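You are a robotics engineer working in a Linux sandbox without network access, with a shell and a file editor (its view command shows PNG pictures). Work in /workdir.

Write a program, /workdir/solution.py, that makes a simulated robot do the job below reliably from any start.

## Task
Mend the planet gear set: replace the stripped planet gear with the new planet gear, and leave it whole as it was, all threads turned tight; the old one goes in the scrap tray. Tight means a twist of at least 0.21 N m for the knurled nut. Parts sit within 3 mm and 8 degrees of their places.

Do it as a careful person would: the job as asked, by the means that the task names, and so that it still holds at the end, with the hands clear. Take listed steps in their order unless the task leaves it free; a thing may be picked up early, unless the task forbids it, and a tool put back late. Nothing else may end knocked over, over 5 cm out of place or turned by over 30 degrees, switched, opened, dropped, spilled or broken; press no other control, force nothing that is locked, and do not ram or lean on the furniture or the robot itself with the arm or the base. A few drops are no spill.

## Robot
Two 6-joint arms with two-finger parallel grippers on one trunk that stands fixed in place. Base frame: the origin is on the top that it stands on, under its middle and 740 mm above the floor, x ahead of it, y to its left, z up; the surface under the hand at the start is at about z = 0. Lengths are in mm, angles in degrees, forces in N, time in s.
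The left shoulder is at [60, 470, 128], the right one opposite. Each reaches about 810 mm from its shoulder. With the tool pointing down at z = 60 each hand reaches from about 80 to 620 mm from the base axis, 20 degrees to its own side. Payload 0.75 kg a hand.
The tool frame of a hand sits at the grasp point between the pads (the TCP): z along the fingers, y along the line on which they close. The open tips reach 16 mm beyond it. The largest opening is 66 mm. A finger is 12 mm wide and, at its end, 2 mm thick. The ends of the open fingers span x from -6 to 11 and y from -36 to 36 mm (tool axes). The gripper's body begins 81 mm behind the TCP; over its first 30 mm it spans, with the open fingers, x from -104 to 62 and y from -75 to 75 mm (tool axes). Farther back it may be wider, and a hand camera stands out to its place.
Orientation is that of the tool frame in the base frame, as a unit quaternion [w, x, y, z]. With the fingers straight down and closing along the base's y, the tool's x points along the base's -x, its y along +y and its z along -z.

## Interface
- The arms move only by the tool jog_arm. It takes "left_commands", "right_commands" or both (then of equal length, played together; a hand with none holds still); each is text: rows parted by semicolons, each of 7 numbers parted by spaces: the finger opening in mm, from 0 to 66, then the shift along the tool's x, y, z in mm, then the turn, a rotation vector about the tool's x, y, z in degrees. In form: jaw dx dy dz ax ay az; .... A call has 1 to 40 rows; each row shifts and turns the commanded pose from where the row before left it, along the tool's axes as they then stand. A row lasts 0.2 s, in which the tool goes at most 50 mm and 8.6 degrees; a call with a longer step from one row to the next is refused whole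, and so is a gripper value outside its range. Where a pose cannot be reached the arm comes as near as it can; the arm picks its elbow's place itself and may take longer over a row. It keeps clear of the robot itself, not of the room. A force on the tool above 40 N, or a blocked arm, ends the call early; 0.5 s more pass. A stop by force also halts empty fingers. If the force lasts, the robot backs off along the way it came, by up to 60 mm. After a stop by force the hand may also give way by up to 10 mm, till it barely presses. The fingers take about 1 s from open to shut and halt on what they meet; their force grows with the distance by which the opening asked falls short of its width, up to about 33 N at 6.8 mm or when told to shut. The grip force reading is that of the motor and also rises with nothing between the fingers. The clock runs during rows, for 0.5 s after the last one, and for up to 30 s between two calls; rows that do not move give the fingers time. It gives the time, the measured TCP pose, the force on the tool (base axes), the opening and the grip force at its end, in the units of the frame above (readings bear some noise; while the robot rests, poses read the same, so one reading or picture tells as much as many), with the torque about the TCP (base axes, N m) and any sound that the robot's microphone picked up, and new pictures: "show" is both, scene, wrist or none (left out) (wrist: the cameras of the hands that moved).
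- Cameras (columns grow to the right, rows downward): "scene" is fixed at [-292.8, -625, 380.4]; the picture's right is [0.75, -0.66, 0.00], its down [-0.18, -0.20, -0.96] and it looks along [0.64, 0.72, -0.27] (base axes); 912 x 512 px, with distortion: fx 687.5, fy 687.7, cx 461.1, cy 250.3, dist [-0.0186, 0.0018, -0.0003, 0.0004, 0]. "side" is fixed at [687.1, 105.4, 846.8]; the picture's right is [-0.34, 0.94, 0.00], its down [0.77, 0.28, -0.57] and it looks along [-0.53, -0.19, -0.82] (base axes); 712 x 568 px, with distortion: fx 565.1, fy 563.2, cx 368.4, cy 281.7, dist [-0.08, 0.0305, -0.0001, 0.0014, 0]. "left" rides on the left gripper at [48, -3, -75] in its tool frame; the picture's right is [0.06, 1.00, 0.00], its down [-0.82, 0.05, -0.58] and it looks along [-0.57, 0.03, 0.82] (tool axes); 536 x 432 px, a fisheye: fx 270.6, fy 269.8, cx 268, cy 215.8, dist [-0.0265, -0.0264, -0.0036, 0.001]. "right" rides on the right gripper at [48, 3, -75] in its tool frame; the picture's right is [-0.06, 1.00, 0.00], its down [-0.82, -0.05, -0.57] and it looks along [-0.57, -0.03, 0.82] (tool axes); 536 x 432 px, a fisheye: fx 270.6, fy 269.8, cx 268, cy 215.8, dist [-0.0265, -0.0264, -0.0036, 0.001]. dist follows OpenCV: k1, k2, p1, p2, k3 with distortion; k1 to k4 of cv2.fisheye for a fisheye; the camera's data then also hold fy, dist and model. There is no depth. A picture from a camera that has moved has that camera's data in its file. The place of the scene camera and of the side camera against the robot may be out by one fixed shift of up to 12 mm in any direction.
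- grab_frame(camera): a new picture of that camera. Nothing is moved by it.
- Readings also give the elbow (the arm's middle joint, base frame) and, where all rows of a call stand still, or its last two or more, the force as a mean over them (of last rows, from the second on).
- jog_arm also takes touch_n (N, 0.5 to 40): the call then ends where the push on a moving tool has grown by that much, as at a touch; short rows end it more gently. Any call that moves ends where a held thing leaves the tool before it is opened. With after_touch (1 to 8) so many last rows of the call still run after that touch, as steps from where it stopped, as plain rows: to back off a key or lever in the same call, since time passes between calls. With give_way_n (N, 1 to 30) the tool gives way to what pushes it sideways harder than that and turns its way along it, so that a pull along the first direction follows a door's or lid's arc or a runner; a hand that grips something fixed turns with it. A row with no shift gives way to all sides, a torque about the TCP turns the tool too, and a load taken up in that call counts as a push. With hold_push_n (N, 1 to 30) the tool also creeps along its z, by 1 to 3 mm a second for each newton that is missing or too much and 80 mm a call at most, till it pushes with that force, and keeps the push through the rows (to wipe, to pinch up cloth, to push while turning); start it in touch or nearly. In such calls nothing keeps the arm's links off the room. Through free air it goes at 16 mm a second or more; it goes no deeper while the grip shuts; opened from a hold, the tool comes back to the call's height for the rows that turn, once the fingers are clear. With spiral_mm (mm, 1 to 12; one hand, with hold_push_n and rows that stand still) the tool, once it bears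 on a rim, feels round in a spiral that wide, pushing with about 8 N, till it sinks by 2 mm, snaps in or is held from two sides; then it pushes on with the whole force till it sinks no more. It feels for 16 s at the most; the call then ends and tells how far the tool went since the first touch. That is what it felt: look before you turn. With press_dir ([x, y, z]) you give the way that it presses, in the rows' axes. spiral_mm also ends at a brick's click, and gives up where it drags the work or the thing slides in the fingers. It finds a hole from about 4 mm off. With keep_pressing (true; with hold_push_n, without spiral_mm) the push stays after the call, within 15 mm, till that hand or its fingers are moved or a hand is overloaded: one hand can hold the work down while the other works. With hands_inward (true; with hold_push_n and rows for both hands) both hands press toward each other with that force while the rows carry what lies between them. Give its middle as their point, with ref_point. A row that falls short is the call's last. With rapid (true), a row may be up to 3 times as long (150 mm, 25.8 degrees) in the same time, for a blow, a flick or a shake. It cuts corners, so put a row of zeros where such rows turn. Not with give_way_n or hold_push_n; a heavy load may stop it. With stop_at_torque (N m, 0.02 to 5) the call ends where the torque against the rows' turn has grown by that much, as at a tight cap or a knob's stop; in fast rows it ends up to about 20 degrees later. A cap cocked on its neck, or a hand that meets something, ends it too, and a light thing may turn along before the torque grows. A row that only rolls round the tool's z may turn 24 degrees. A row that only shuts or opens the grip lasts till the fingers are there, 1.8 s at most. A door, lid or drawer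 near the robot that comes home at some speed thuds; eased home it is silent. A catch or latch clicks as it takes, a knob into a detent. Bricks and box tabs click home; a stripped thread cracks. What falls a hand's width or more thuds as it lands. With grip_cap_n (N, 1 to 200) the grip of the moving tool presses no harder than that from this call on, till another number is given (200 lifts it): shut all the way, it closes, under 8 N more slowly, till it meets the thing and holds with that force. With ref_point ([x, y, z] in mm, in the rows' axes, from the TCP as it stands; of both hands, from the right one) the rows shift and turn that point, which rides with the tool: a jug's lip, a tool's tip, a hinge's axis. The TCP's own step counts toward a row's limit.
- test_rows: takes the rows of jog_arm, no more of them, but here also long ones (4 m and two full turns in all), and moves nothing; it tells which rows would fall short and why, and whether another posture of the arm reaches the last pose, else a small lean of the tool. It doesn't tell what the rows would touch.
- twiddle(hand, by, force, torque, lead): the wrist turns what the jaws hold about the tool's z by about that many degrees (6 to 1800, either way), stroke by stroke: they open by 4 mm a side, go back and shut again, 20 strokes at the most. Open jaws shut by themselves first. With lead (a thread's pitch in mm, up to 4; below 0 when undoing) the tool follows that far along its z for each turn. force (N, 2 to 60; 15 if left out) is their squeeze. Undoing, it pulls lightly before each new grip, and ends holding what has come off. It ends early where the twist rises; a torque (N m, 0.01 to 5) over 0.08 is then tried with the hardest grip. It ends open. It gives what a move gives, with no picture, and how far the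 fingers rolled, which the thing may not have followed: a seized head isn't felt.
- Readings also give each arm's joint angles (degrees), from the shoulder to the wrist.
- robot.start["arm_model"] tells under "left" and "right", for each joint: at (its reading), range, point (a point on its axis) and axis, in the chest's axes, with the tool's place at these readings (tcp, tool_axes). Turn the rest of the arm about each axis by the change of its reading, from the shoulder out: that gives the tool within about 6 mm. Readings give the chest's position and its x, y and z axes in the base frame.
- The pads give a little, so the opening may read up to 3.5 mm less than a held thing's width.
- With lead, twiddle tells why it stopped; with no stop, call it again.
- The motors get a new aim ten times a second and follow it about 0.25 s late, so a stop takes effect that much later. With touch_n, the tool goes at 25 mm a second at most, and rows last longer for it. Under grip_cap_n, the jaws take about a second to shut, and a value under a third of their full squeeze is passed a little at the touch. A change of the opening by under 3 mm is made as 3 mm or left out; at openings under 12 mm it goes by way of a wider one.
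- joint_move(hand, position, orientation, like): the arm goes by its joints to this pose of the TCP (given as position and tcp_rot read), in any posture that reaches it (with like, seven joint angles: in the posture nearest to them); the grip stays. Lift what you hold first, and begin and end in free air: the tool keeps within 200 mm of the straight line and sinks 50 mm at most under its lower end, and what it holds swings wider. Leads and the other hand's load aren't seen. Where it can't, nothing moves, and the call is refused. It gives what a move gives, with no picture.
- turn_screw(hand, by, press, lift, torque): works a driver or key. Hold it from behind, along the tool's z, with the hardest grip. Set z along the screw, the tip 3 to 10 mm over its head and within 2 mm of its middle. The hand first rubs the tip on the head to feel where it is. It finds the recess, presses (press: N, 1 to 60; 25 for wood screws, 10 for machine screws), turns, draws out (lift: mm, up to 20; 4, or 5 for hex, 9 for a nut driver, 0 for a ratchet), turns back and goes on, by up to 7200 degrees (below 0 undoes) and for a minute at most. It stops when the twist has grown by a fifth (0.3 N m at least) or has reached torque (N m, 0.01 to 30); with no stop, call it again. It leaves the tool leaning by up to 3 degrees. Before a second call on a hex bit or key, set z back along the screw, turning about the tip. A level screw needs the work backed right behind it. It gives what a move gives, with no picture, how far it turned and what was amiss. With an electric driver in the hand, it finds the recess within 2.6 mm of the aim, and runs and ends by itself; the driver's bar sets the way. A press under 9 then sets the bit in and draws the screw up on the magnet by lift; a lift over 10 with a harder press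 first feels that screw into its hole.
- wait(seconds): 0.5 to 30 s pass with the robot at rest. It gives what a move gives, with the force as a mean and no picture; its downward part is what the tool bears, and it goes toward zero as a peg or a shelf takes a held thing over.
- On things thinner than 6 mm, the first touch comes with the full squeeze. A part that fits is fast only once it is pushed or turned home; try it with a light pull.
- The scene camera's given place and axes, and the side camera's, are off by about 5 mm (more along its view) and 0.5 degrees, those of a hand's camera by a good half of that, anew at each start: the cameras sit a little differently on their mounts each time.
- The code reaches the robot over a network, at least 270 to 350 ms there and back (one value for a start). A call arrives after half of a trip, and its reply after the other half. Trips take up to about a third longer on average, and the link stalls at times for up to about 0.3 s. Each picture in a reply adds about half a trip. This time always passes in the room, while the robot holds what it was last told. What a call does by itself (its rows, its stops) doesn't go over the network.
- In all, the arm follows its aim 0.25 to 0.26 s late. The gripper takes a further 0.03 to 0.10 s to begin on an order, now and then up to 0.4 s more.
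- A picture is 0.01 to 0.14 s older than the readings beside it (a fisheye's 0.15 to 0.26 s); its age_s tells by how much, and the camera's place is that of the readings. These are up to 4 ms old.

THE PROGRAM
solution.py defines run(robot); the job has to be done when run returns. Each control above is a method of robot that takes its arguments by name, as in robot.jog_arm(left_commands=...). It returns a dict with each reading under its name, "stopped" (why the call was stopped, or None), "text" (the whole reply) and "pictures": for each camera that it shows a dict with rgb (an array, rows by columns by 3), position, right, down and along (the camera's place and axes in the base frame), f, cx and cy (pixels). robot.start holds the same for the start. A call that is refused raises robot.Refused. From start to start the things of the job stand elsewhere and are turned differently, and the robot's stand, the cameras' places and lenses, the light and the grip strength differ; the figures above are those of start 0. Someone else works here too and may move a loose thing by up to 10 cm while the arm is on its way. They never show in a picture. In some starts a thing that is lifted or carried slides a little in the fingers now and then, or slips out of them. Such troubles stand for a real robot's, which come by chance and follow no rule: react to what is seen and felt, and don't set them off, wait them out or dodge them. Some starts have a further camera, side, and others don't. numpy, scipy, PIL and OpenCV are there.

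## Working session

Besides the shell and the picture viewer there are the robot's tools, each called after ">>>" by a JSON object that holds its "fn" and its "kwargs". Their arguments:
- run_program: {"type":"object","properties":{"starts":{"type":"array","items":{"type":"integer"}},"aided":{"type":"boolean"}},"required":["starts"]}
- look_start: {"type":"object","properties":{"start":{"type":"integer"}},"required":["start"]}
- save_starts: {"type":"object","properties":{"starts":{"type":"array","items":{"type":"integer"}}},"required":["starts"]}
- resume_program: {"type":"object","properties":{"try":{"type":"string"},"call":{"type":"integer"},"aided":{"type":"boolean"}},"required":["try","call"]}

Start 0 reads:
time_s: 0.0
left_position: [350.9, 51.7, 244.5]
left_tcp_rot: [-0.004, 0.0, 1.0, 0.007]
left_contact_force: [0.2, -0.1, 0.9]
left_torque: [0.02, 0.01, 0.03]
left_opening: 65.9
left_gripper_force: 0.1
left_joint angles: [55.2, 41.2, 0.0, 23.2, 0.0, 116.6, 55.1]
left_elbow: [198.0, 271.1, 314.7]
right_position: [293.2, -199.3, 272.4]
right_tcp_rot: [-0.002, 0.001, 1.0, -0.005]
right_contact_force: [-0.1, 0.4, 0.3]
right_torque: [0.0, -0.02, 0.01]
right_opening: 65.9
right_gripper_force: 0.0
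right_joint angles: [49.3, 0.6, 0.0, 80.8, -0.2, 99.1, 49.4]
right_elbow: [101.1, -422.0, 427.0]
chest position: [-0.0, 0.2, 127.9]
chest axes: [[1.0, -0.0002, 0.0], [0.0002, 1.0, 0.0], [0.0, 0.0, 1.0]]
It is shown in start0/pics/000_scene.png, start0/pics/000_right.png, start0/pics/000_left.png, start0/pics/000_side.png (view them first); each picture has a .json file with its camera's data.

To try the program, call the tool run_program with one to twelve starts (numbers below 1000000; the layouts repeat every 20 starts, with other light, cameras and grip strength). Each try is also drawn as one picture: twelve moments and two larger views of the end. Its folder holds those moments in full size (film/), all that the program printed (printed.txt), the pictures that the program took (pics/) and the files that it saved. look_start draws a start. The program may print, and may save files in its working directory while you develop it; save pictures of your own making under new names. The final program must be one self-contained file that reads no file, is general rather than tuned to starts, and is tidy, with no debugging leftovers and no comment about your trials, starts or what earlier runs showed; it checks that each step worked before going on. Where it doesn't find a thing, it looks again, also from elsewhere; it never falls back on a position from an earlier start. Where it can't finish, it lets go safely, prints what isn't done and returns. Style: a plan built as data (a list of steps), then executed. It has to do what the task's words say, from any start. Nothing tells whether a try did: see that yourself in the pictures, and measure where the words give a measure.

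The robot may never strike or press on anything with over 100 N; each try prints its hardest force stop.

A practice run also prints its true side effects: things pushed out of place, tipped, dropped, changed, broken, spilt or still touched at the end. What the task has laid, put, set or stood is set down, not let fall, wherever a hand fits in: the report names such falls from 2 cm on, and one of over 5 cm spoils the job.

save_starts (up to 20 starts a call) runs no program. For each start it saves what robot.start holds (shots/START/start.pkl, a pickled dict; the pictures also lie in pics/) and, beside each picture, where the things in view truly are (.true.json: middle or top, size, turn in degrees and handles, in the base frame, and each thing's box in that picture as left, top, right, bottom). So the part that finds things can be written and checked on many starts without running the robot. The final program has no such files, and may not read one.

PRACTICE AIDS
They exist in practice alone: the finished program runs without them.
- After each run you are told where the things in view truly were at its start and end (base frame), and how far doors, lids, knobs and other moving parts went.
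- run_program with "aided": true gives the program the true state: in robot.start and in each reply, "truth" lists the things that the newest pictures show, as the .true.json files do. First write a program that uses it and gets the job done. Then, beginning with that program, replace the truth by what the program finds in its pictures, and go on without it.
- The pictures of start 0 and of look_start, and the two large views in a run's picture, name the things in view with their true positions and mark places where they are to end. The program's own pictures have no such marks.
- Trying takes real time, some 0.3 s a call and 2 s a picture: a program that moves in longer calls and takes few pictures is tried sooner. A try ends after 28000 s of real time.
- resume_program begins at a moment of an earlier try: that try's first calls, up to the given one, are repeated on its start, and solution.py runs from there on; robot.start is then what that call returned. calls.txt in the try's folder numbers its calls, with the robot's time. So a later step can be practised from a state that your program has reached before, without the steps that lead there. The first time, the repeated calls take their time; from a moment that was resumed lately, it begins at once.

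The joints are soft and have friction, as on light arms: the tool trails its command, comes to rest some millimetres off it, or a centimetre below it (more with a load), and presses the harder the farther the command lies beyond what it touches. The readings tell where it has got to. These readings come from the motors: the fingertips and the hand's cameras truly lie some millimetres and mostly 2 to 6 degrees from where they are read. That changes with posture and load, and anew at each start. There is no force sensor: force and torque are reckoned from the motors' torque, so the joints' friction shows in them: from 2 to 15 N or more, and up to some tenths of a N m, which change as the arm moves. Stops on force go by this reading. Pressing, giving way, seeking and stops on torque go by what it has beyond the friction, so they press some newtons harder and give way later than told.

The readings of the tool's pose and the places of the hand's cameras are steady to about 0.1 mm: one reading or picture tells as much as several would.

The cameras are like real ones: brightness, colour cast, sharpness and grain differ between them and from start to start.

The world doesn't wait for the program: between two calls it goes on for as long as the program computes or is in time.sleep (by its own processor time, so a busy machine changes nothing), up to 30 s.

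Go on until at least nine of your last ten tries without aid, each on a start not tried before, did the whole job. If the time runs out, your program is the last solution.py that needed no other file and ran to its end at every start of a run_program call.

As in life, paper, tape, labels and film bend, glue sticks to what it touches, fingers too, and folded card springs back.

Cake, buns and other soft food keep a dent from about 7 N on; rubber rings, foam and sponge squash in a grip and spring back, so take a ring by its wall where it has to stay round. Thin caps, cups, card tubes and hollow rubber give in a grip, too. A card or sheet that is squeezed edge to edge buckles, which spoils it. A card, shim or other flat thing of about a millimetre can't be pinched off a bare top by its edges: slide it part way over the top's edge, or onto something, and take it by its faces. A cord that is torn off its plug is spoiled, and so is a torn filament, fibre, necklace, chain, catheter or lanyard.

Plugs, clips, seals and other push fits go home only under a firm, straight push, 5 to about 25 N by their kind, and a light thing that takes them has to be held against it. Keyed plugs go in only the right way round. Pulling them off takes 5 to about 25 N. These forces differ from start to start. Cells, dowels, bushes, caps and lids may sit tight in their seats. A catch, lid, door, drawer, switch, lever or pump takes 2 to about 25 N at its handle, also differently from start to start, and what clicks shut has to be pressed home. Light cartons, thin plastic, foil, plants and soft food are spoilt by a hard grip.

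```bash
cd /workdir; ls -laR . | head -50; cat start0/pics/*.json; nproc; python3 -c "import cv2, scipy, numpy; print(cv2.__version__, scipy.__version__, numpy.__version__)"; pip list 2>/dev/null | head -60
```

```text
.:
total 16
drwxr-xr-x  4 agent agent 4096 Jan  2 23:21 .
drwxr-xr-x 22 root  root  4096 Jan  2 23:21 ..
drwxr-xr-x  2 agent agent 4096 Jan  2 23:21 pics
drwxr-xr-x  3 agent agent 4096 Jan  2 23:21 start0

./pics:
total 8
drwxr-xr-x 2 agent agent 4096 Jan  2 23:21 .
drwxr-xr-x 4 agent agent 4096 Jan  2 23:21 ..

./start0:
total 12
drwxr-xr-x 3 agent agent 4096 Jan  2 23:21 .
drwxr-xr-x 4 agent agent 4096 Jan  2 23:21 ..
drwxr-xr-x 2 agent agent 4096 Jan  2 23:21 pics

./start0/pics:
total 2028
drwxr-xr-x 2 agent agent   4096 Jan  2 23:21 .
drwxr-xr-x 3 agent agent   4096 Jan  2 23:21 ..
-rw-r--r-- 1 agent agent    271 Jan  1  1970 000_left.json
-rw-r--r-- 1 agent agent 324344 Jan  1  1970 000_left.png
-rw-r--r-- 1 agent agent    274 Jan  1  1970 000_right.json
-rw-r--r-- 1 agent agent 371854 Jan  1  1970 000_right.png
-rw-r--r-- 1 agent agent    275 Jan  1  1970 000_scene.json
-rw-r--r-- 1 agent agent 729967 Jan  1  1970 000_scene.png
-rw-r--r-- 1 agent agent    271 Jan  1  1970 000_side.json
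-rw-r--r-- 1 agent agent 617982 Jan  1  1970 000_side.png
{"position": [305.0, 47.7, 319.8], "right": [-0.0589, 0.9982, 0.0134], "down": [0.8221, 0.0409, 0.5678], "along": [0.5662, 0.0444, -0.8231], "f": 270.6, "cx": 268.0, "cy": 215.8, "fy": 269.8, "dist": [-0.0265, -0.0264, -0.0036, 0.001], "model": "fisheye", "age_s": 0.177}{"position": [247.1, -196.5, 347.7], "right": [0.0622, 0.9981, -0.0103], "down": [0.8192, -0.0452, 0.5716], "along": [0.5701, -0.044, -0.8205], "f": 270.6, "cx": 268.0, "cy": 215.8, "fy": 269.8, "dist": [-0.0265, -0.0264, -0.0036, 0.001], "model": "fisheye", "age_s": 0.199}{"position": [-292.8, -625.0, 380.4], "right": [0.7469, -0.6649, 0.0], "down": [-0.181, -0.2033, -0.9622], "along": [0.6398, 0.7187, -0.2722], "f": 687.5, "cx": 461.1, "cy": 250.3, "fy": 687.7, "dist": [-0.0186, 0.0018, -0.0003, 0.0004, 0], "model": "radial", "age_s": 0.037}{"position": [687.1, 105.4, 846.8], "right": [-0.3387, 0.9409, 0.0], "down": [0.7743, 0.2788, -0.5681], "along": [-0.5345, -0.1924, -0.823], "f": 565.1, "cx": 368.4, "cy": 281.7, "fy": 563.2, "dist": [-0.08, 0.0305, -0.0001, 0.0014, 0], "model": "radial", "age_s": 0.026}2
4.12.0 1.16.1 2.3.5
```

View /workdir/start0/pics/000_scene.png

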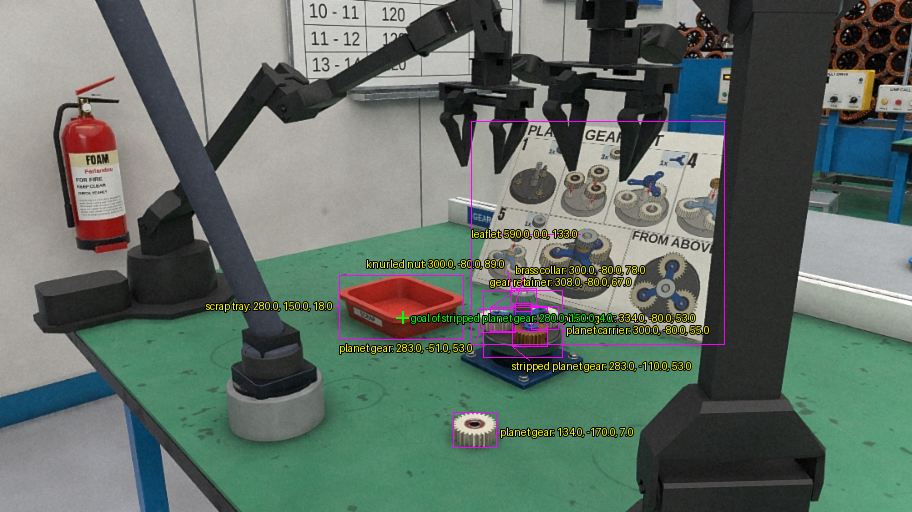

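View /workdir/start0/pics/000_right.png

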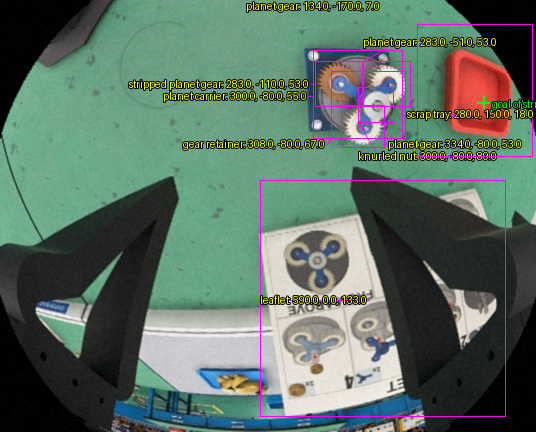

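View /workdir/start0/pics/000_left.png

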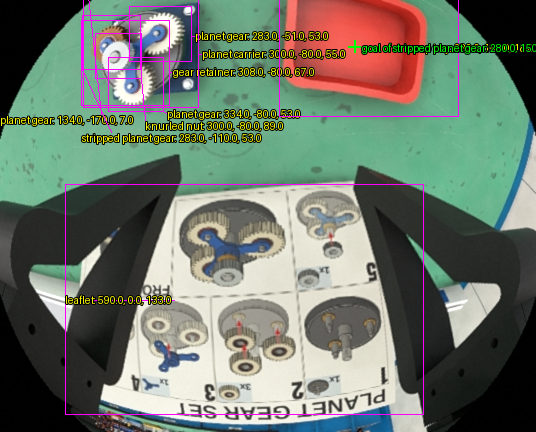

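View /workdir/start0/pics/000_side.png

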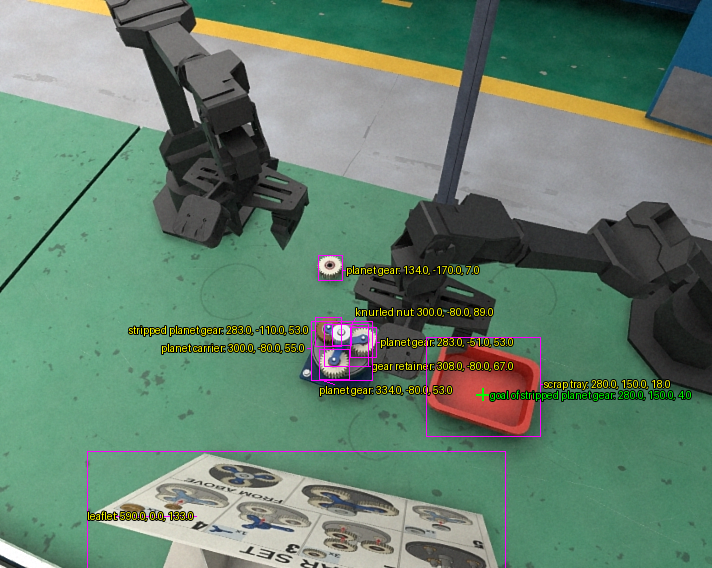

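>>> {"fn": "save_starts", "kwargs": {"starts": [0,1,2,3,4,5,6,7,8,9,10,11,12,13,14,15,16,17,18,19]}}

```text
shots/0: start.pkl, pics/000_scene.true.json, pics/000_right.true.json, pics/000_left.true.json, pics/000_side.true.json
shots/1: start.pkl, pics/000_scene.true.json, pics/000_right.true.json, pics/000_left.true.json, pics/000_side.true.json
shots/2: start.pkl, pics/000_scene.true.json, pics/000_right.true.json, pics/000_left.true.json, pics/000_side.true.json
shots/3: start.pkl, pics/000_scene.true.json, pics/000_right.true.json, pics/000_left.true.json, pics/000_side.true.json
shots/4: start.pkl, pics/000_scene.true.json, pics/000_right.true.json, pics/000_left.true.json, pics/000_side.true.json
shots/5: start.pkl, pics/000_scene.true.json, pics/000_right.true.json, pics/000_left.true.json, pics/000_side.true.json
shots/6: start.pkl, pics/000_scene.true.json, pics/000_right.true.json, pics/000_left.true.json, pics/000_side.true.json
shots/7: start.pkl, pics/000_scene.true.json, pics/000_right.true.json, pics/000_left.true.json, pics/000_side.true.json
shots/8: start.pkl, pics/000_scene.true.json, pics/000_right.true.json, pics/000_left.true.json, pics/000_side.true.json
shots/9: start.pkl, pics/000_scene.true.json, pics/000_right.true.json, pics/000_left.true.json, pics/000_side.true.json
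shots/10: start.pkl, pics/000_scene.true.json, pics/000_right.true.json, pics/000_left.true.json, pics/000_side.true.json
shots/11: start.pkl, pics/000_scene.true.json, pics/000_right.true.json, pics/000_left.true.json, pics/000_side.true.json
shots/12: start.pkl, pics/000_scene.true.json, pics/000_right.true.json, pics/000_left.true.json, pics/000_side.true.json
shots/13: start.pkl, pics/000_scene.true.json, pics/000_right.true.json, pics/000_left.true.json, pics/000_side.true.json
shots/14: start.pkl, pics/000_scene.true.json, pics/000_right.true.json, pics/000_left.true.json, pics/000_side.true.json
shots/15: start.pkl, pics/000_scene.true.json, pics/000_right.true.json, pics/000_left.true.json, pics/000_side.true.json
shots/16: start.pkl, pics/000_scene.true.json, pics/000_right.true.json, pics/000_left.true.json, pics/000_side.true.json
shots/17: start.pkl, pics/000_scene.true.json, pics/000_right.true.json, pics/000_left.true.json, pics/000_side.true.json
shots/18: start.pkl, pics/000_scene.true.json, pics/000_right.true.json, pics/000_left.true.json, pics/000_side.true.json
shots/19: start.pkl, pics/000_scene.true.json, pics/000_right.true.json, pics/000_left.true.json, pics/000_side.true.json
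```

```bash
cd /workdir; ls shots/0 shots/0/pics; cat shots/0/pics/000_scene.true.json; echo; python3 -c "
import pickle
d=pickle.load(open('shots/0/start.pkl','rb'))
for k,v in d.items():
    if k=='pictures':
        for c,p in v.items(): print(c,{a:(b if a!='rgb' else b.shape) for a,b in p.items()})
    else: print(k,':',v)
"; python3 --version; python3 -m pip list 2>/dev/null; free -g; which gcc g++ cc
```

```text
shots/0:
pics
start.pkl

shots/0/pics:
000_left.json
000_left.png
000_left.true.json
000_right.json
000_right.png
000_right.true.json
000_scene.json
000_scene.png
000_scene.true.json
000_side.json
000_side.png
000_side.true.json
{"time_s": 0.0, "things": [{"name": "planet gear", "centre": [334.0, -80.0, 53.0], "size": [44.0, 44.0, 14.0], "yaw": -90.0, "tilt": 0, "foot_top_z": [46.0, 60.0], "box": [531, 306, 558, 329]}, {"name": "planet gear", "centre": [283.0, -51.0, 53.0], "size": [44.0, 44.0, 14.0], "yaw": -90.0, "tilt": 0, "foot_top_z": [46.0, 60.0], "box": [479, 309, 515, 332]}, {"name": "planet gear", "centre": [134.0, -170.0, 7.0], "size": [44.0, 44.0, 14.0], "yaw": 123.0, "tilt": 0, "foot_top_z": [0.0, 14.0], "box": [453, 412, 496, 447]}, {"name": "gear retainer", "centre": [308.0, -80.0, 67.0], "size": [75.0, 67.0, 13.0], "yaw": -90.0, "tilt": 0, "foot_top_z": [61.0, 74.0], "box": [490, 307, 547, 331]}, {"name": "brass collar", "centre": [300.0, -80.0, 78.0], "size": [21.0, 21.0, 10.0], "yaw": -90.0, "tilt": 0, "foot_top_z": [73.0, 83.0], "box": [515, 303, 531, 311]}, {"name": "knurled nut", "centre": [300.0, -80.0, 89.0], "size": [30.0, 30.0, 11.0], "yaw": -90.0, "tilt": 0, "foot_top_z": [83.0, 94.0], "box": [511, 288, 536, 305]}, {"name": "stripped planet gear", "centre": [283.0, -110.0, 53.0], "size": [44.0, 44.0, 14.0], "yaw": -90.0, "tilt": 0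, "foot_top_z": [46.0, 60.0], "box": [512, 322, 547, 346]}, {"name": "scrap scrap tray", "top": [280.0, 150.0, 4.0], "size": [130.0, 100.0], "yaw": -90.0}, {"name": "planet carrier", "centre": [300.0, -80.0, 55.0], "size": [100.0, 100.0, 82.0], "yaw": -90.0, "tilt": 0, "foot_top_z": [14.0, 97.0], "box": [483, 290, 562, 357]}, {"name": "scrap tray", "centre": [280.0, 150.0, 18.0], "size": [150.0, 120.0, 35.0], "yaw": -90.0, "tilt": 0, "foot_top_z": [0.0, 35.0], "box": [339, 275, 463, 339]}, {"name": "leaflet", "centre": [590.0, 0.0, 133.0], "size": [420.0, 193.0, 265.0], "yaw": -82.0, "tilt": 0, "foot_top_z": [0.0, 265.0], "box": [471, 121, 724, 344]}]}
stopped : None
text : time_s: 0.0
left_position: [350.9, 51.7, 244.5]
left_tcp_rot: [-0.004, 0.0, 1.0, 0.007]
left_contact_force: [0.2, -0.1, 0.9]
left_torque: [0.02, 0.01, 0.03]
left_opening: 65.9
left_gripper_force: 0.1
left_joint angles: [55.2, 41.2, 0.0, 23.2, 0.0, 116.6, 55.1]
left_elbow: [198.0, 271.1, 314.7]
right_position: [293.2, -199.3, 272.4]
right_tcp_rot: [-0.002, 0.001, 1.0, -0.005]
right_contact_force: [-0.1, 0.4, 0.3]
right_torque: [0.0, -0.02, 0.01]
right_opening: 65.9
right_gripper_force: 0.0
right_joint angles: [49.3, 0.6, 0.0, 80.8, -0.2, 99.1, 49.4]
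right_elbow: [101.1, -422.0, 427.0]
chest position: [-0.0, 0.2, 127.9]
chest axes: [[1.0, -0.0002, 0.0], [0.0002, 1.0, 0.0], [0.0, 0.0, 1.0]]
time_s : 0.0
left_position : [350.9, 51.7, 244.5]
left_tcp_rot : [-0.004, 0.0, 1.0, 0.007]
left_contact_force : [0.2, -0.1, 0.9]
left_torque : [0.02, 0.01, 0.03]
left_opening : 65.9
left_gripper_force : 0.1
left_joint angles : [55.2, 41.2, 0.0, 23.2, 0.0, 116.6, 55.1]
left_elbow : [198.0, 271.1, 314.7]
right_position : [293.2, -199.3, 272.4]
right_tcp_rot : [-0.002, 0.001, 1.0, -0.005]
right_contact_force : [-0.1, 0.4, 0.3]
right_torque : [0.0, -0.02, 0.01]
right_opening : 65.9
right_gripper_force : 0.0
right_joint angles : [49.3, 0.6, 0.0, 80.8, -0.2, 99.1, 49.4]
right_elbow : [101.1, -422.0, 427.0]
chest position : [-0.0, 0.2, 127.9]
chest axes : [[1.0, -0.0002, 0.0], [0.0002, 1.0, 0.0], [0.0, 0.0, 1.0]]
scene {'position': array([-292.8, -625. ,  380.4]), 'right': array([ 0.7469, -0.6649,  0.    ]), 'down': array([-0.181 , -0.2033, -0.9622]), 'along': array([ 0.6398,  0.7187, -0.2722]), 'f': 687.5, 'cx': 461.1, 'cy': 250.3, 'fy': 687.7, 'dist': array([-0.0186,  0.0018, -0.0003,  0.0004,  0.    ]), 'model': 'radial', 'age_s': 0.037, 'rgb': (512, 912, 3)}
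right {'position': array([ 247.1, -196.5,  347.7]), 'right': array([ 0.0622,  0.9981, -0.0103]), 'down': array([ 0.8192, -0.0452,  0.5716]), 'along': array([ 0.5701, -0.044 , -0.8205]), 'f': 270.6, 'cx': 268.0, 'cy': 215.8, 'fy': 269.8, 'dist': array([-0.0265, -0.0264, -0.0036,  0.001 ]), 'model': 'fisheye', 'age_s': 0.199, 'rgb': (432, 536, 3)}
left {'position': array([305. ,  47.7, 319.8]), 'right': array([-0.0589,  0.9982,  0.0134]), 'down': array([0.8221, 0.0409, 0.5678]), 'along': array([ 0.5662,  0.0444, -0.8231]), 'f': 270.6, 'cx': 268.0, 'cy': 215.8, 'fy': 269.8, 'dist': array([-0.0265, -0.0264, -0.0036,  0.001 ]), 'model': 'fisheye', 'age_s': 0.177, 'rgb': (432, 536, 3)}
side {'position': array([687.1, 105.4, 846.8]), 'right': array([-0.3387,  0.9409,  0.    ]), 'down': array([ 0.7743,  0.2788, -0.5681]), 'along': array([-0.5345, -0.1924, -0.823 ]), 'f': 565.1, 'cx': 368.4, 'cy': 281.7, 'fy': 563.2, 'dist': array([-0.08  ,  0.0305, -0.0001,  0.0014,  0.    ]), 'model': 'radial', 'age_s': 0.026, 'rgb': (568, 712, 3)}
arm_model : {'left': {'at': [55.19, 41.17, 0.01, 23.21, 0.0, 116.55, 55.11], 'range': [[-175.0, 175.0], [-104.0, 70.0], [0.0, 0.0], [2.0, 178.0], [-175.0, 175.0], [-105.0, 126.0], [-175.0, 175.0]], 'point': [[60.0, 470.0, -48.0], [60.0, 470.0, 0.0], [60.0, 470.0, 0.0], [198.3, 271.1, 186.7], [301.3, 123.0, 273.2], [352.7, 49.0, 316.4], [351.8, 50.4, 211.7]], 'axis': [[0.0, 0.0, -1.0], [0.8211, 0.5708, 0.0], [0.0, 0.0, 0.0], [0.8211, 0.5708, 0.0], [-0.5147, 0.7403, -0.4325], [0.8211, 0.5709, 0.0], [0.0092, -0.0133, 0.9999]], 'slides': [False, False, False, False, False, False, False], 'tcp': [351.0, 51.6, 116.7], 'tool_axes': [[-1.0, 0.0005, 0.0084], [0.0006, 0.9999, 0.0133], [-0.0084, 0.0133, -0.9999]]}, 'right': {'at': [49.34, 0.61, 0.0, 80.84, -0.16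, 99.14, 49.35], 'range': [[-175.0, 175.0], [-104.0, 70.0], [0.0, 0.0], [2.0, 178.0], [-175.0, 175.0], [-105.0, 126.0], [-175.0, 175.0]], 'point': [[60.0, -470.0, -48.0], [60.0, -470.0, 0.0], [60.0, -470.0, 0.0], [100.9, -422.4, 299.4], [229.8, -272.4, 329.1], [294.2, -197.4, 344.0], [293.7, -198.4, 239.2]], 'axis': [[0.0, 0.0, 1.0], [-0.7585, 0.6516, 0.0], [0.0, 0.0, 0.0], [-0.7585, 0.6516, 0.0], [0.6444, 0.7501, 0.1487], [-0.7583, 0.6519, -0.0028], [-0.0046, -0.0097, -0.9999]], 'slides': [False, False, False, False, False, False, False], 'tcp': [293.3, -199.3, 144.3], 'tool_axes': [[-1.0, 0.0015, 0.0038], [0.0015, 1.0, -0.0097], [-0.0038, -0.0097, -0.9999]]}}
Python 3.13.15
               total        used        free      shared  buff/cache   available
Mem:               3           0           3           0           0           3
Swap:              0           0           0which: no gcc in (/usr/local/sbin:/usr/local/bin:/usr/sbin:/usr/bin:/sbin:/bin)
which: no g++ in (/usr/local/sbin:/usr/local/bin:/usr/sbin:/usr/bin:/sbin:/bin)
which: no cc in (/usr/local/sbin:/usr/local/bin:/usr/sbin:/usr/bin:/sbin:/bin)
```

```bash
cd /workdir; cat > /tmp/t.py <<'E'
import json,pickle,glob
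for s in range(20):
    th={}
    for f in glob.glob(f'shots/{s}/pics/*.true.json'):
        for t in json.load(open(f))['things']:
            th[(t['name'],tuple(t.get('centre',t.get('top'))))]=t
    d=pickle.load(open(f'shots/{s}/start.pkl','rb'))
    print('==',s,list(d['pictures']),d['left_position'],d['right_position'],d['chest position'],d['chest axes'][0], d['pictures']['scene']['position'],d['pictures']['left']['rgb'].shape,d['pictures']['left']['f'],d['pictures']['left'].get('model'))
    print('   ','; '.join(f"{k[0]} {[int(x) for x in k[1]]} y{t['yaw']:.0f}"+(f" s{[int(x) for x in t['size']]}" if 1 else '') for k,t in sorted(th.items()) if k[0] not in('scrap scrap tray',)))
E
python3 /tmp/t.py
```

```text
== 0 ['scene', 'right', 'left', 'side'] [350.9, 51.7, 244.5] [293.2, -199.3, 272.4] [-0.0, 0.2, 127.9] [1.0, -0.0002, 0.0] [-292.8 -625.   380.4] (432, 536, 3) 270.6 fisheye
    brass collar [300, -80, 78] y-90 s[21, 21, 10]; gear retainer [308, -80, 67] y-90 s[75, 67, 13]; knurled nut [300, -80, 89] y-90 s[30, 30, 11]; leaflet [590, 0, 133] y-82 s[420, 193, 265]; planet carrier [300, -80, 55] y-90 s[100, 100, 82]; planet gear [134, -170, 7] y123 s[44, 44, 14]; planet gear [283, -51, 53] y-90 s[44, 44, 14]; planet gear [334, -80, 53] y-90 s[44, 44, 14]; scrap tray [280, 150, 18] y-90 s[150, 120, 35]; stripped planet gear [283, -110, 53] y-90 s[44, 44, 14]
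== 1 ['scene', 'right', 'left', 'side'] [340.3, 98.0, 245.7] [307.3, -176.1, 247.1] [0.1, 0.3, 127.9] [1.0, -0.0002, 0.0] [-349.2  576.6  459.8] (432, 536, 3) 270.6 fisheye
    brass collar [300, -80, 78] y-90 s[21, 21, 10]; gear retainer [308, -80, 67] y-90 s[75, 67, 13]; knurled nut [300, -80, 89] y-90 s[30, 30, 11]; leaflet [479, -208, 133] y-92 s[420, 193, 265]; planet carrier [300, -80, 55] y-90 s[100, 100, 82]; planet gear [118, -125, 7] y105 s[44, 44, 14]; planet gear [283, -51, 53] y-90 s[44, 44, 14]; planet gear [334, -80, 53] y-90 s[44, 44, 14]; scrap tray [280, 150, 18] y-90 s[150, 120, 35]; stripped planet gear [283, -110, 53] y-90 s[44, 44, 14]
== 2 ['scene', 'right', 'left', 'side'] [296.1, 195.0, 290.2] [340.9, -97.4, 245.2] [-0.0, 0.0, 128.0] [1.0, -0.0002, 0.0] [-315.2 -551.5  482.3] (432, 536, 3) 270.6 fisheye
    brass collar [150, 20, 78] y-90 s[21, 21, 10]; gear retainer [159, 20, 67] y-90 s[75, 67, 13]; knurled nut [150, 20, 89] y-90 s[30, 30, 11]; leaflet [392, 66, 133] y-92 s[420, 193, 265]; planet carrier [150, 20, 55] y-90 s[100, 100, 82]; planet gear [101, -199, 7] y-79 s[44, 44, 14]; planet gear [133, 49, 53] y-90 s[44, 44, 14]; planet gear [184, 20, 53] y-90 s[44, 44, 14]; scrap tray [130, 250, 18] y-90 s[150, 120, 35]; stripped planet gear [133, -9, 53] y-90 s[44, 44, 14]
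== 3 ['scene', 'right', 'left', 'side'] [309.5, 173.2, 246.3] [338.0, -106.3, 245.8] [-0.1, 0.1, 128.0] [1.0, -0.0002, 0.0] [-701.9  748.5  566.2] (432, 536, 3) 270.6 fisheye
    brass collar [150, -30, 78] y-90 s[21, 21, 10]; gear retainer [158, -30, 67] y-90 s[75, 67, 13]; knurled nut [150, -30, 89] y-90 s[30, 30, 11]; leaflet [447, 52, 133] y-80 s[420, 193, 265]; planet carrier [150, -30, 55] y-90 s[100, 100, 82]; planet gear [133, -1, 53] y-90 s[44, 44, 14]; planet gear [184, -30, 53] y-90 s[44, 44, 14]; planet gear [255, -15, 7] y180 s[44, 44, 14]; scrap tray [130, 200, 18] y-90 s[150, 120, 35]; stripped planet gear [133, -59, 53] y-90 s[44, 44, 14]
== 4 ['scene', 'right', 'left', 'side'] [328.2, 133.2, 246.2] [317.9, -155.8, 246.0] [-0.1, -0.2, 127.9] [1.0, -0.0002, 0.0] [  87.7 -714.2  375.7] (432, 536, 3) 270.6 fisheye
    brass collar [350, -30, 78] y-90 s[21, 21, 10]; gear retainer [358, -30, 67] y-90 s[75, 67, 13]; knurled nut [350, -30, 89] y-90 s[30, 30, 11]; leaflet [586, -61, 133] y-93 s[420, 193, 265]; planet carrier [350, -30, 55] y-90 s[100, 100, 82]; planet gear [333, -1, 53] y-90 s[44, 44, 14]; planet gear [356, -227, 7] y71 s[44, 44, 14]; planet gear [384, -30, 53] y-90 s[44, 44, 14]; scrap tray [330, 200, 18] y-90 s[150, 120, 35]; stripped planet gear [333, -60, 53] y-90 s[44, 44, 14]
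== 5 ['scene', 'right', 'left', 'side'] [272.6, 226.4, 311.4] [348.5, -65.5, 244.0] [-0.2, 0.0, 128.1] [1.0, -0.0002, 0.0] [-411.4 -434.4  333. ] (432, 536, 3) 270.6 fisheye
    brass collar [150, 20, 78] y-90 s[21, 21, 10]; gear retainer [159, 20, 67] y-90 s[75, 67, 13]; knurled nut [150, 20, 89] y-90 s[30, 30, 11]; leaflet [443, 71, 133] y-100 s[420, 193, 265]; planet carrier [150, 20, 55] y-90 s[100, 100, 82]; planet gear [133, 49, 53] y-90 s[44, 44, 14]; planet gear [184, 20, 53] y-90 s[44, 44, 14]; planet gear [215, -110, 7] y-74 s[44, 44, 14]; scrap tray [130, 250, 18] y-90 s[150, 120, 35]; stripped planet gear [133, -9, 53] y-90 s[44, 44, 14]
== 6 ['scene', 'right', 'left', 'side'] [307.4, 177.3, 298.9] [325.9, -140.1, 246.5] [-0.1, 0.1, 128.0] [1.0, -0.0002, 0.0] [-413.3  564.9  514. ] (432, 536, 3) 270.6 fisheye
    brass collar [150, 20, 78] y-90 s[21, 21, 10]; gear retainer [159, 20, 67] y-90 s[75, 67, 13]; knurled nut [150, 20, 89] y-90 s[30, 30, 11]; leaflet [353, 97, 133] y-82 s[420, 193, 265]; planet carrier [150, 20, 55] y-90 s[100, 100, 82]; planet gear [133, 49, 53] y-90 s[44, 44, 14]; planet gear [184, 20, 53] y-90 s[44, 44, 14]; planet gear [258, -247, 7] y96 s[44, 44, 14]; scrap tray [130, 250, 18] y-90 s[150, 120, 35]; stripped planet gear [133, -9, 53] y-90 s[44, 44, 14]
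== 7 ['scene', 'right', 'left', 'side'] [351.1, 50.6, 244.3] [348.9, -231.1, 247.0] [0.0, -0.0, 128.0] [1.0, 0.0, 0.0] [-663.2 -711.7  616.5] (432, 536, 3) 270.6 fisheye
    brass collar [300, -80, 78] y-90 s[21, 21, 10]; gear retainer [308, -80, 67] y-90 s[75, 67, 13]; knurled nut [300, -80, 89] y-90 s[30, 30, 11]; leaflet [562, -6, 133] y-105 s[420, 193, 265]; planet carrier [300, -80, 55] y-90 s[100, 100, 82]; planet gear [106, -149, 7] y81 s[44, 44, 14]; planet gear [283, -51, 53] y-90 s[44, 44, 14]; planet gear [334, -80, 53] y-90 s[44, 44, 14]; scrap tray [280, 150, 18] y-90 s[150, 120, 35]; stripped planet gear [283, -109, 53] y-90 s[44, 44, 14]
== 8 ['scene', 'right', 'left', 'side'] [289.8, 205.1, 281.2] [347.6, -70.7, 244.1] [0.1, 0.1, 128.1] [1.0, -0.0002, 0.0] [-671.9 -750.1  439.6] (432, 536, 3) 270.6 fisheye
    brass collar [150, 20, 78] y-90 s[21, 21, 10]; gear retainer [159, 20, 67] y-90 s[75, 67, 13]; knurled nut [150, 20, 89] y-90 s[30, 30, 11]; leaflet [432, -60, 133] y-94 s[420, 193, 265]; planet carrier [150, 20, 55] y-90 s[100, 100, 82]; planet gear [133, 49, 53] y-90 s[44, 44, 14]; planet gear [184, 20, 53] y-90 s[44, 44, 14]; planet gear [190, -115, 7] y58 s[44, 44, 14]; scrap tray [130, 250, 18] y-90 s[150, 120, 35]; stripped planet gear [133, -9, 53] y-90 s[44, 44, 14]
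== 9 ['scene', 'right', 'left', 'side'] [314.6, 163.2, 246.4] [347.7, -70.6, 244.0] [-0.0, -0.1, 128.0] [1.0, 0.0, 0.0] [-291.   645.9  475.3] (432, 536, 3) 270.6 fisheye
    brass collar [150, 20, 78] y-90 s[21, 21, 10]; gear retainer [158, 20, 67] y-90 s[75, 67, 13]; knurled nut [150, 20, 89] y-90 s[30, 30, 11]; leaflet [394, 15, 133] y-83 s[420, 193, 265]; planet carrier [150, 20, 55] y-90 s[100, 100, 82]; planet gear [133, 49, 53] y-90 s[44, 44, 14]; planet gear [184, 20, 53] y-90 s[44, 44, 14]; planet gear [214, -192, 7] y-90 s[44, 44, 14]; scrap tray [130, 250, 18] y-90 s[150, 120, 35]; stripped planet gear [133, -9, 53] y-90 s[44, 44, 14]
== 10 ['scene', 'right', 'left', 'side'] [338.4, 246.9, 247.6] [288.0, -37.6, 244.7] [-0.1, 0.2, 128.0] [1.0, -0.0002, 0.0] [-407.6 -465.4  396. ] (432, 536, 3) 270.6 fisheye
    brass collar [150, 20, 78] y-90 s[21, 21, 10]; gear retainer [159, 20, 67] y-90 s[75, 67, 13]; knurled nut [150, 20, 89] y-90 s[30, 30, 11]; leaflet [381, 108, 133] y-97 s[420, 193, 265]; planet carrier [150, 20, 55] y-90 s[100, 100, 82]; planet gear [86, -145, 7] y90 s[44, 44, 14]; planet gear [133, 49, 53] y-90 s[44, 44, 14]; planet gear [184, 20, 53] y-90 s[44, 44, 14]; scrap tray [130, 250, 18] y-90 s[150, 120, 35]; stripped planet gear [133, -9, 53] y-90 s[44, 44, 14]
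== 11 ['scene', 'right', 'left', 'side'] [340.8, 243.6, 246.8] [343.9, -86.1, 245.0] [-0.0, 0.0, 127.9] [1.0, -0.0002, 0.0] [-361.6  616.   480.5] (432, 536, 3) 270.6 fisheye
    brass collar [150, 20, 78] y-90 s[21, 21, 10]; gear retainer [159, 20, 67] y-90 s[75, 67, 13]; knurled nut [150, 20, 89] y-90 s[30, 30, 11]; leaflet [398, -101, 133] y-92 s[420, 193, 265]; planet carrier [150, 20, 55] y-90 s[100, 100, 82]; planet gear [133, 49, 53] y-90 s[44, 44, 14]; planet gear [184, 20, 53] y-90 s[44, 44, 14]; planet gear [248, -127, 7] y-76 s[44, 44, 14]; scrap tray [130, 250, 18] y-90 s[150, 120, 35]; stripped planet gear [133, -9, 53] y-90 s[44, 44, 14]
== 12 ['scene', 'right', 'left', 'side'] [290.0, 17.5, 244.9] [299.1, -293.1, 303.3] [-0.1, -0.1, 128.0] [1.0, -0.0002, 0.0] [ 209.6 -809.2  402.7] (432, 536, 3) 270.6 fisheye
    brass collar [250, -130, 78] y-90 s[21, 21, 10]; gear retainer [258, -130, 67] y-90 s[75, 67, 13]; knurled nut [250, -130, 89] y-90 s[30, 30, 11]; leaflet [554, -80, 133] y-83 s[420, 193, 265]; planet carrier [250, -130, 55] y-90 s[100, 100, 82]; planet gear [233, -101, 53] y-90 s[44, 44, 14]; planet gear [284, -130, 53] y-90 s[44, 44, 14]; planet gear [377, -55, 7] y-69 s[44, 44, 14]; scrap tray [230, 100, 18] y-90 s[150, 120, 35]; stripped planet gear [233, -159, 53] y-90 s[44, 44, 14]
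== 13 ['scene', 'right', 'left', 'side'] [338.8, 104.3, 267.6] [309.2, -172.9, 246.9] [-0.1, 0.2, 128.0] [1.0, -0.0002, 0.0] [-386.7 -586.5  357.8] (432, 536, 3) 270.6 fisheye
    brass collar [200, -30, 78] y-90 s[21, 21, 10]; gear retainer [208, -30, 67] y-90 s[75, 67, 13]; knurled nut [200, -30, 89] y-90 s[30, 30, 11]; leaflet [467, -111, 133] y-86 s[420, 193, 265]; planet carrier [200, -30, 55] y-90 s[100, 100, 82]; planet gear [183, -1, 53] y-90 s[44, 44, 14]; planet gear [234, -30, 53] y-90 s[44, 44, 14]; planet gear [266, -191, 7] y-92 s[44, 44, 14]; scrap tray [180, 200, 18] y-90 s[150, 120, 35]; stripped planet gear [183, -59, 53] y-90 s[44, 44, 14]
== 14 ['scene', 'right', 'left', 'side'] [273.1, 99.9, 288.1] [318.2, -155.9, 267.1] [0.1, -0.1, 127.9] [1.0, -0.0002, 0.0] [-289.6  571.3  453.7] (432, 536, 3) 270.6 fisheye
    brass collar [300, 20, 78] y-90 s[21, 21, 10]; gear retainer [309, 20, 67] y-90 s[75, 67, 13]; knurled nut [300, 20, 89] y-90 s[30, 30, 11]; leaflet [548, 7, 133] y-89 s[420, 193, 265]; planet carrier [300, 20, 55] y-90 s[100, 100, 82]; planet gear [241, -248, 7] y-58 s[44, 44, 14]; planet gear [283, 49, 53] y-90 s[44, 44, 14]; planet gear [334, 20, 53] y-90 s[44, 44, 14]; scrap tray [280, 250, 18] y-90 s[150, 120, 35]; stripped planet gear [283, -10, 53] y-90 s[44, 44, 14]
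== 15 ['scene', 'right', 'left', 'side'] [350.7, 55.4, 245.2] [306.9, -177.9, 276.0] [-0.0, -0.1, 127.9] [1.0, -0.0002, 0.0] [-529.9 -358.2  380.1] (432, 536, 3) 270.6 fisheye
    brass collar [150, -30, 78] y-90 s[21, 21, 10]; gear retainer [158, -30, 67] y-90 s[75, 67, 13]; knurled nut [150, -30, 89] y-90 s[30, 30, 11]; leaflet [424, -91, 133] y-103 s[420, 193, 265]; planet carrier [150, -30, 55] y-90 s[100, 100, 82]; planet gear [122, -190, 7] y145 s[44, 44, 14]; planet gear [133, -1, 53] y-90 s[44, 44, 14]; planet gear [184, -30, 53] y-90 s[44, 44, 14]; scrap tray [130, 200, 18] y-90 s[150, 120, 35]; stripped planet gear [133, -59, 53] y-90 s[44, 44, 14]
== 16 ['scene', 'right', 'left', 'side'] [315.8, 274.8, 271.5] [289.1, -28.6, 269.4] [-0.1, -0.2, 128.1] [1.0, -0.0002, 0.0] [-318.8  651.9  477.6] (432, 536, 3) 270.6 fisheye
    brass collar [200, 20, 78] y-90 s[21, 21, 10]; gear retainer [209, 20, 67] y-90 s[75, 67, 13]; knurled nut [200, 20, 89] y-90 s[30, 30, 11]; leaflet [451, -34, 133] y-90 s[420, 193, 265]; planet carrier [200, 20, 55] y-90 s[100, 100, 82]; planet gear [183, 49, 53] y-90 s[44, 44, 14]; planet gear [227, 129, 7] y64 s[44, 44, 14]; planet gear [234, 20, 53] y-90 s[44, 44, 14]; scrap tray [180, 250, 18] y-90 s[150, 120, 35]; stripped planet gear [183, -9, 53] y-90 s[44, 44, 14]
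== 17 ['scene', 'right', 'left', 'side'] [267.3, 113.5, 287.4] [339.3, -101.2, 245.0] [0.2, 0.1, 128.0] [1.0, -0.0002, 0.0] [-360.1 -487.9  467.2] (432, 536, 3) 270.6 fisheye
    brass collar [300, 20, 78] y-90 s[21, 21, 10]; gear retainer [309, 20, 67] y-90 s[75, 67, 13]; knurled nut [300, 20, 89] y-90 s[30, 30, 11]; leaflet [540, 34, 133] y-109 s[420, 193, 265]; planet carrier [300, 20, 55] y-90 s[100, 100, 82]; planet gear [122, -219, 7] y176 s[44, 44, 14]; planet gear [283, 49, 53] y-90 s[44, 44, 14]; planet gear [334, 20, 53] y-90 s[44, 44, 14]; scrap tray [280, 250, 18] y-90 s[150, 120, 35]; stripped planet gear [283, -10, 53] y-90 s[44, 44, 14]
== 18 ['scene', 'right', 'left', 'side'] [348.5, 231.7, 246.8] [344.9, -81.8, 245.0] [-0.1, 0.1, 128.0] [1.0, -0.0002, 0.0] [-307.3  999.   623.5] (432, 536, 3) 270.6 fisheye
    brass collar [150, 20, 78] y-90 s[21, 21, 10]; gear retainer [159, 20, 67] y-90 s[75, 67, 13]; knurled nut [150, 20, 89] y-90 s[30, 30, 11]; leaflet [410, 44, 133] y-94 s[420, 193, 265]; planet carrier [150, 20, 55] y-90 s[100, 100, 82]; planet gear [133, 49, 53] y-90 s[44, 44, 14]; planet gear [134, -115, 7] y-95 s[44, 44, 14]; planet gear [184, 20, 53] y-90 s[44, 44, 14]; scrap tray [130, 250, 18] y-90 s[150, 120, 35]; stripped planet gear [133, -9, 53] y-90 s[44, 44, 14]
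== 19 ['scene', 'right', 'left', 'side'] [397.3, 469.5, 306.0] [283.3, -355.2, 309.4] [-0.0, 0.0, 128.0] [1.0, -0.0002, 0.0] [-392.7  797.8  396.1] (432, 536, 3) 270.6 fisheye
    brass collar [150, -80, 78] y-90 s[21, 21, 10]; gear retainer [158, -80, 67] y-90 s[75, 67, 13]; knurled nut [150, -80, 89] y-90 s[30, 30, 11]; leaflet [443, -140, 133] y-85 s[420, 193, 265]; planet carrier [150, -80, 55] y-90 s[100, 100, 82]; planet gear [133, -51, 53] y-90 s[44, 44, 14]; planet gear [184, -80, 53] y-90 s[44, 44, 14]; planet gear [277, -253, 7] y21 s[44, 44, 14]; stripped planet gear [133, -109, 53] y-90 s[44, 44, 14]
```

```bash
cd /workdir; mkdir -p dev v; cat > dev/mont.py <<'E'
import cv2,sys,numpy as np
def montage(ims,cols,path,labels=None):
    h=max(i.shape[0] for i in ims); w=max(i.shape[1] for i in ims)
    rows=(len(ims)+cols-1)//cols
    out=np.zeros((rows*h,cols*w,3),np.uint8)
    for k,i in enumerate(ims):
        if i.ndim==2: i=cv2.cvtColor(i,cv2.COLOR_GRAY2BGR)
        r,c=divmod(k,cols); out[r*h:r*h+i.shape[0],c*w:c*w+i.shape[1]]=i
        if labels: cv2.putText(out,str(labels[k]),(c*w+3,r*h+14),cv2.FONT_HERSHEY_SIMPLEX,0.5,(0,255,255),1,cv2.LINE_AA)
    cv2.imwrite(path,out)
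E
cat > /tmp/t.py <<'E'
import sys; sys.path.insert(0,'dev')
from mont import *
import json,pickle
ims=[]
for s in [0,1,2,4,5,12]:
    d=pickle.load(open(f'shots/{s}/start.pkl','rb'))
    im=d['pictures']['scene']['rgb'][:,:,::-1]
    t=[t for t in json.load(open(f'shots/{s}/pics/000_scene.true.json'))['things'] if t['name']=='planet carrier'][0]
    b=t['box']; cx=(b[0]+b[2])//2; cy=(b[1]+b[3])//2
    ims.append(cv2.resize(im[cy-60:cy+80,cx-80:cx+80],None,fx=3.5,fy=3.5,interpolation=cv2.INTER_CUBIC))
montage(ims,3,'v/a.png')
ims=[]
for s in [1,6,9,11]:
    d=pickle.load(open(f'shots/{s}/start.pkl','rb'))
    im=d['pictures']['scene']['rgb'][:,:,::-1]
    ims.append(im)
montage(ims,2,'v/b.png')
E
python3 /tmp/t.py
```

```text
(no output)
```

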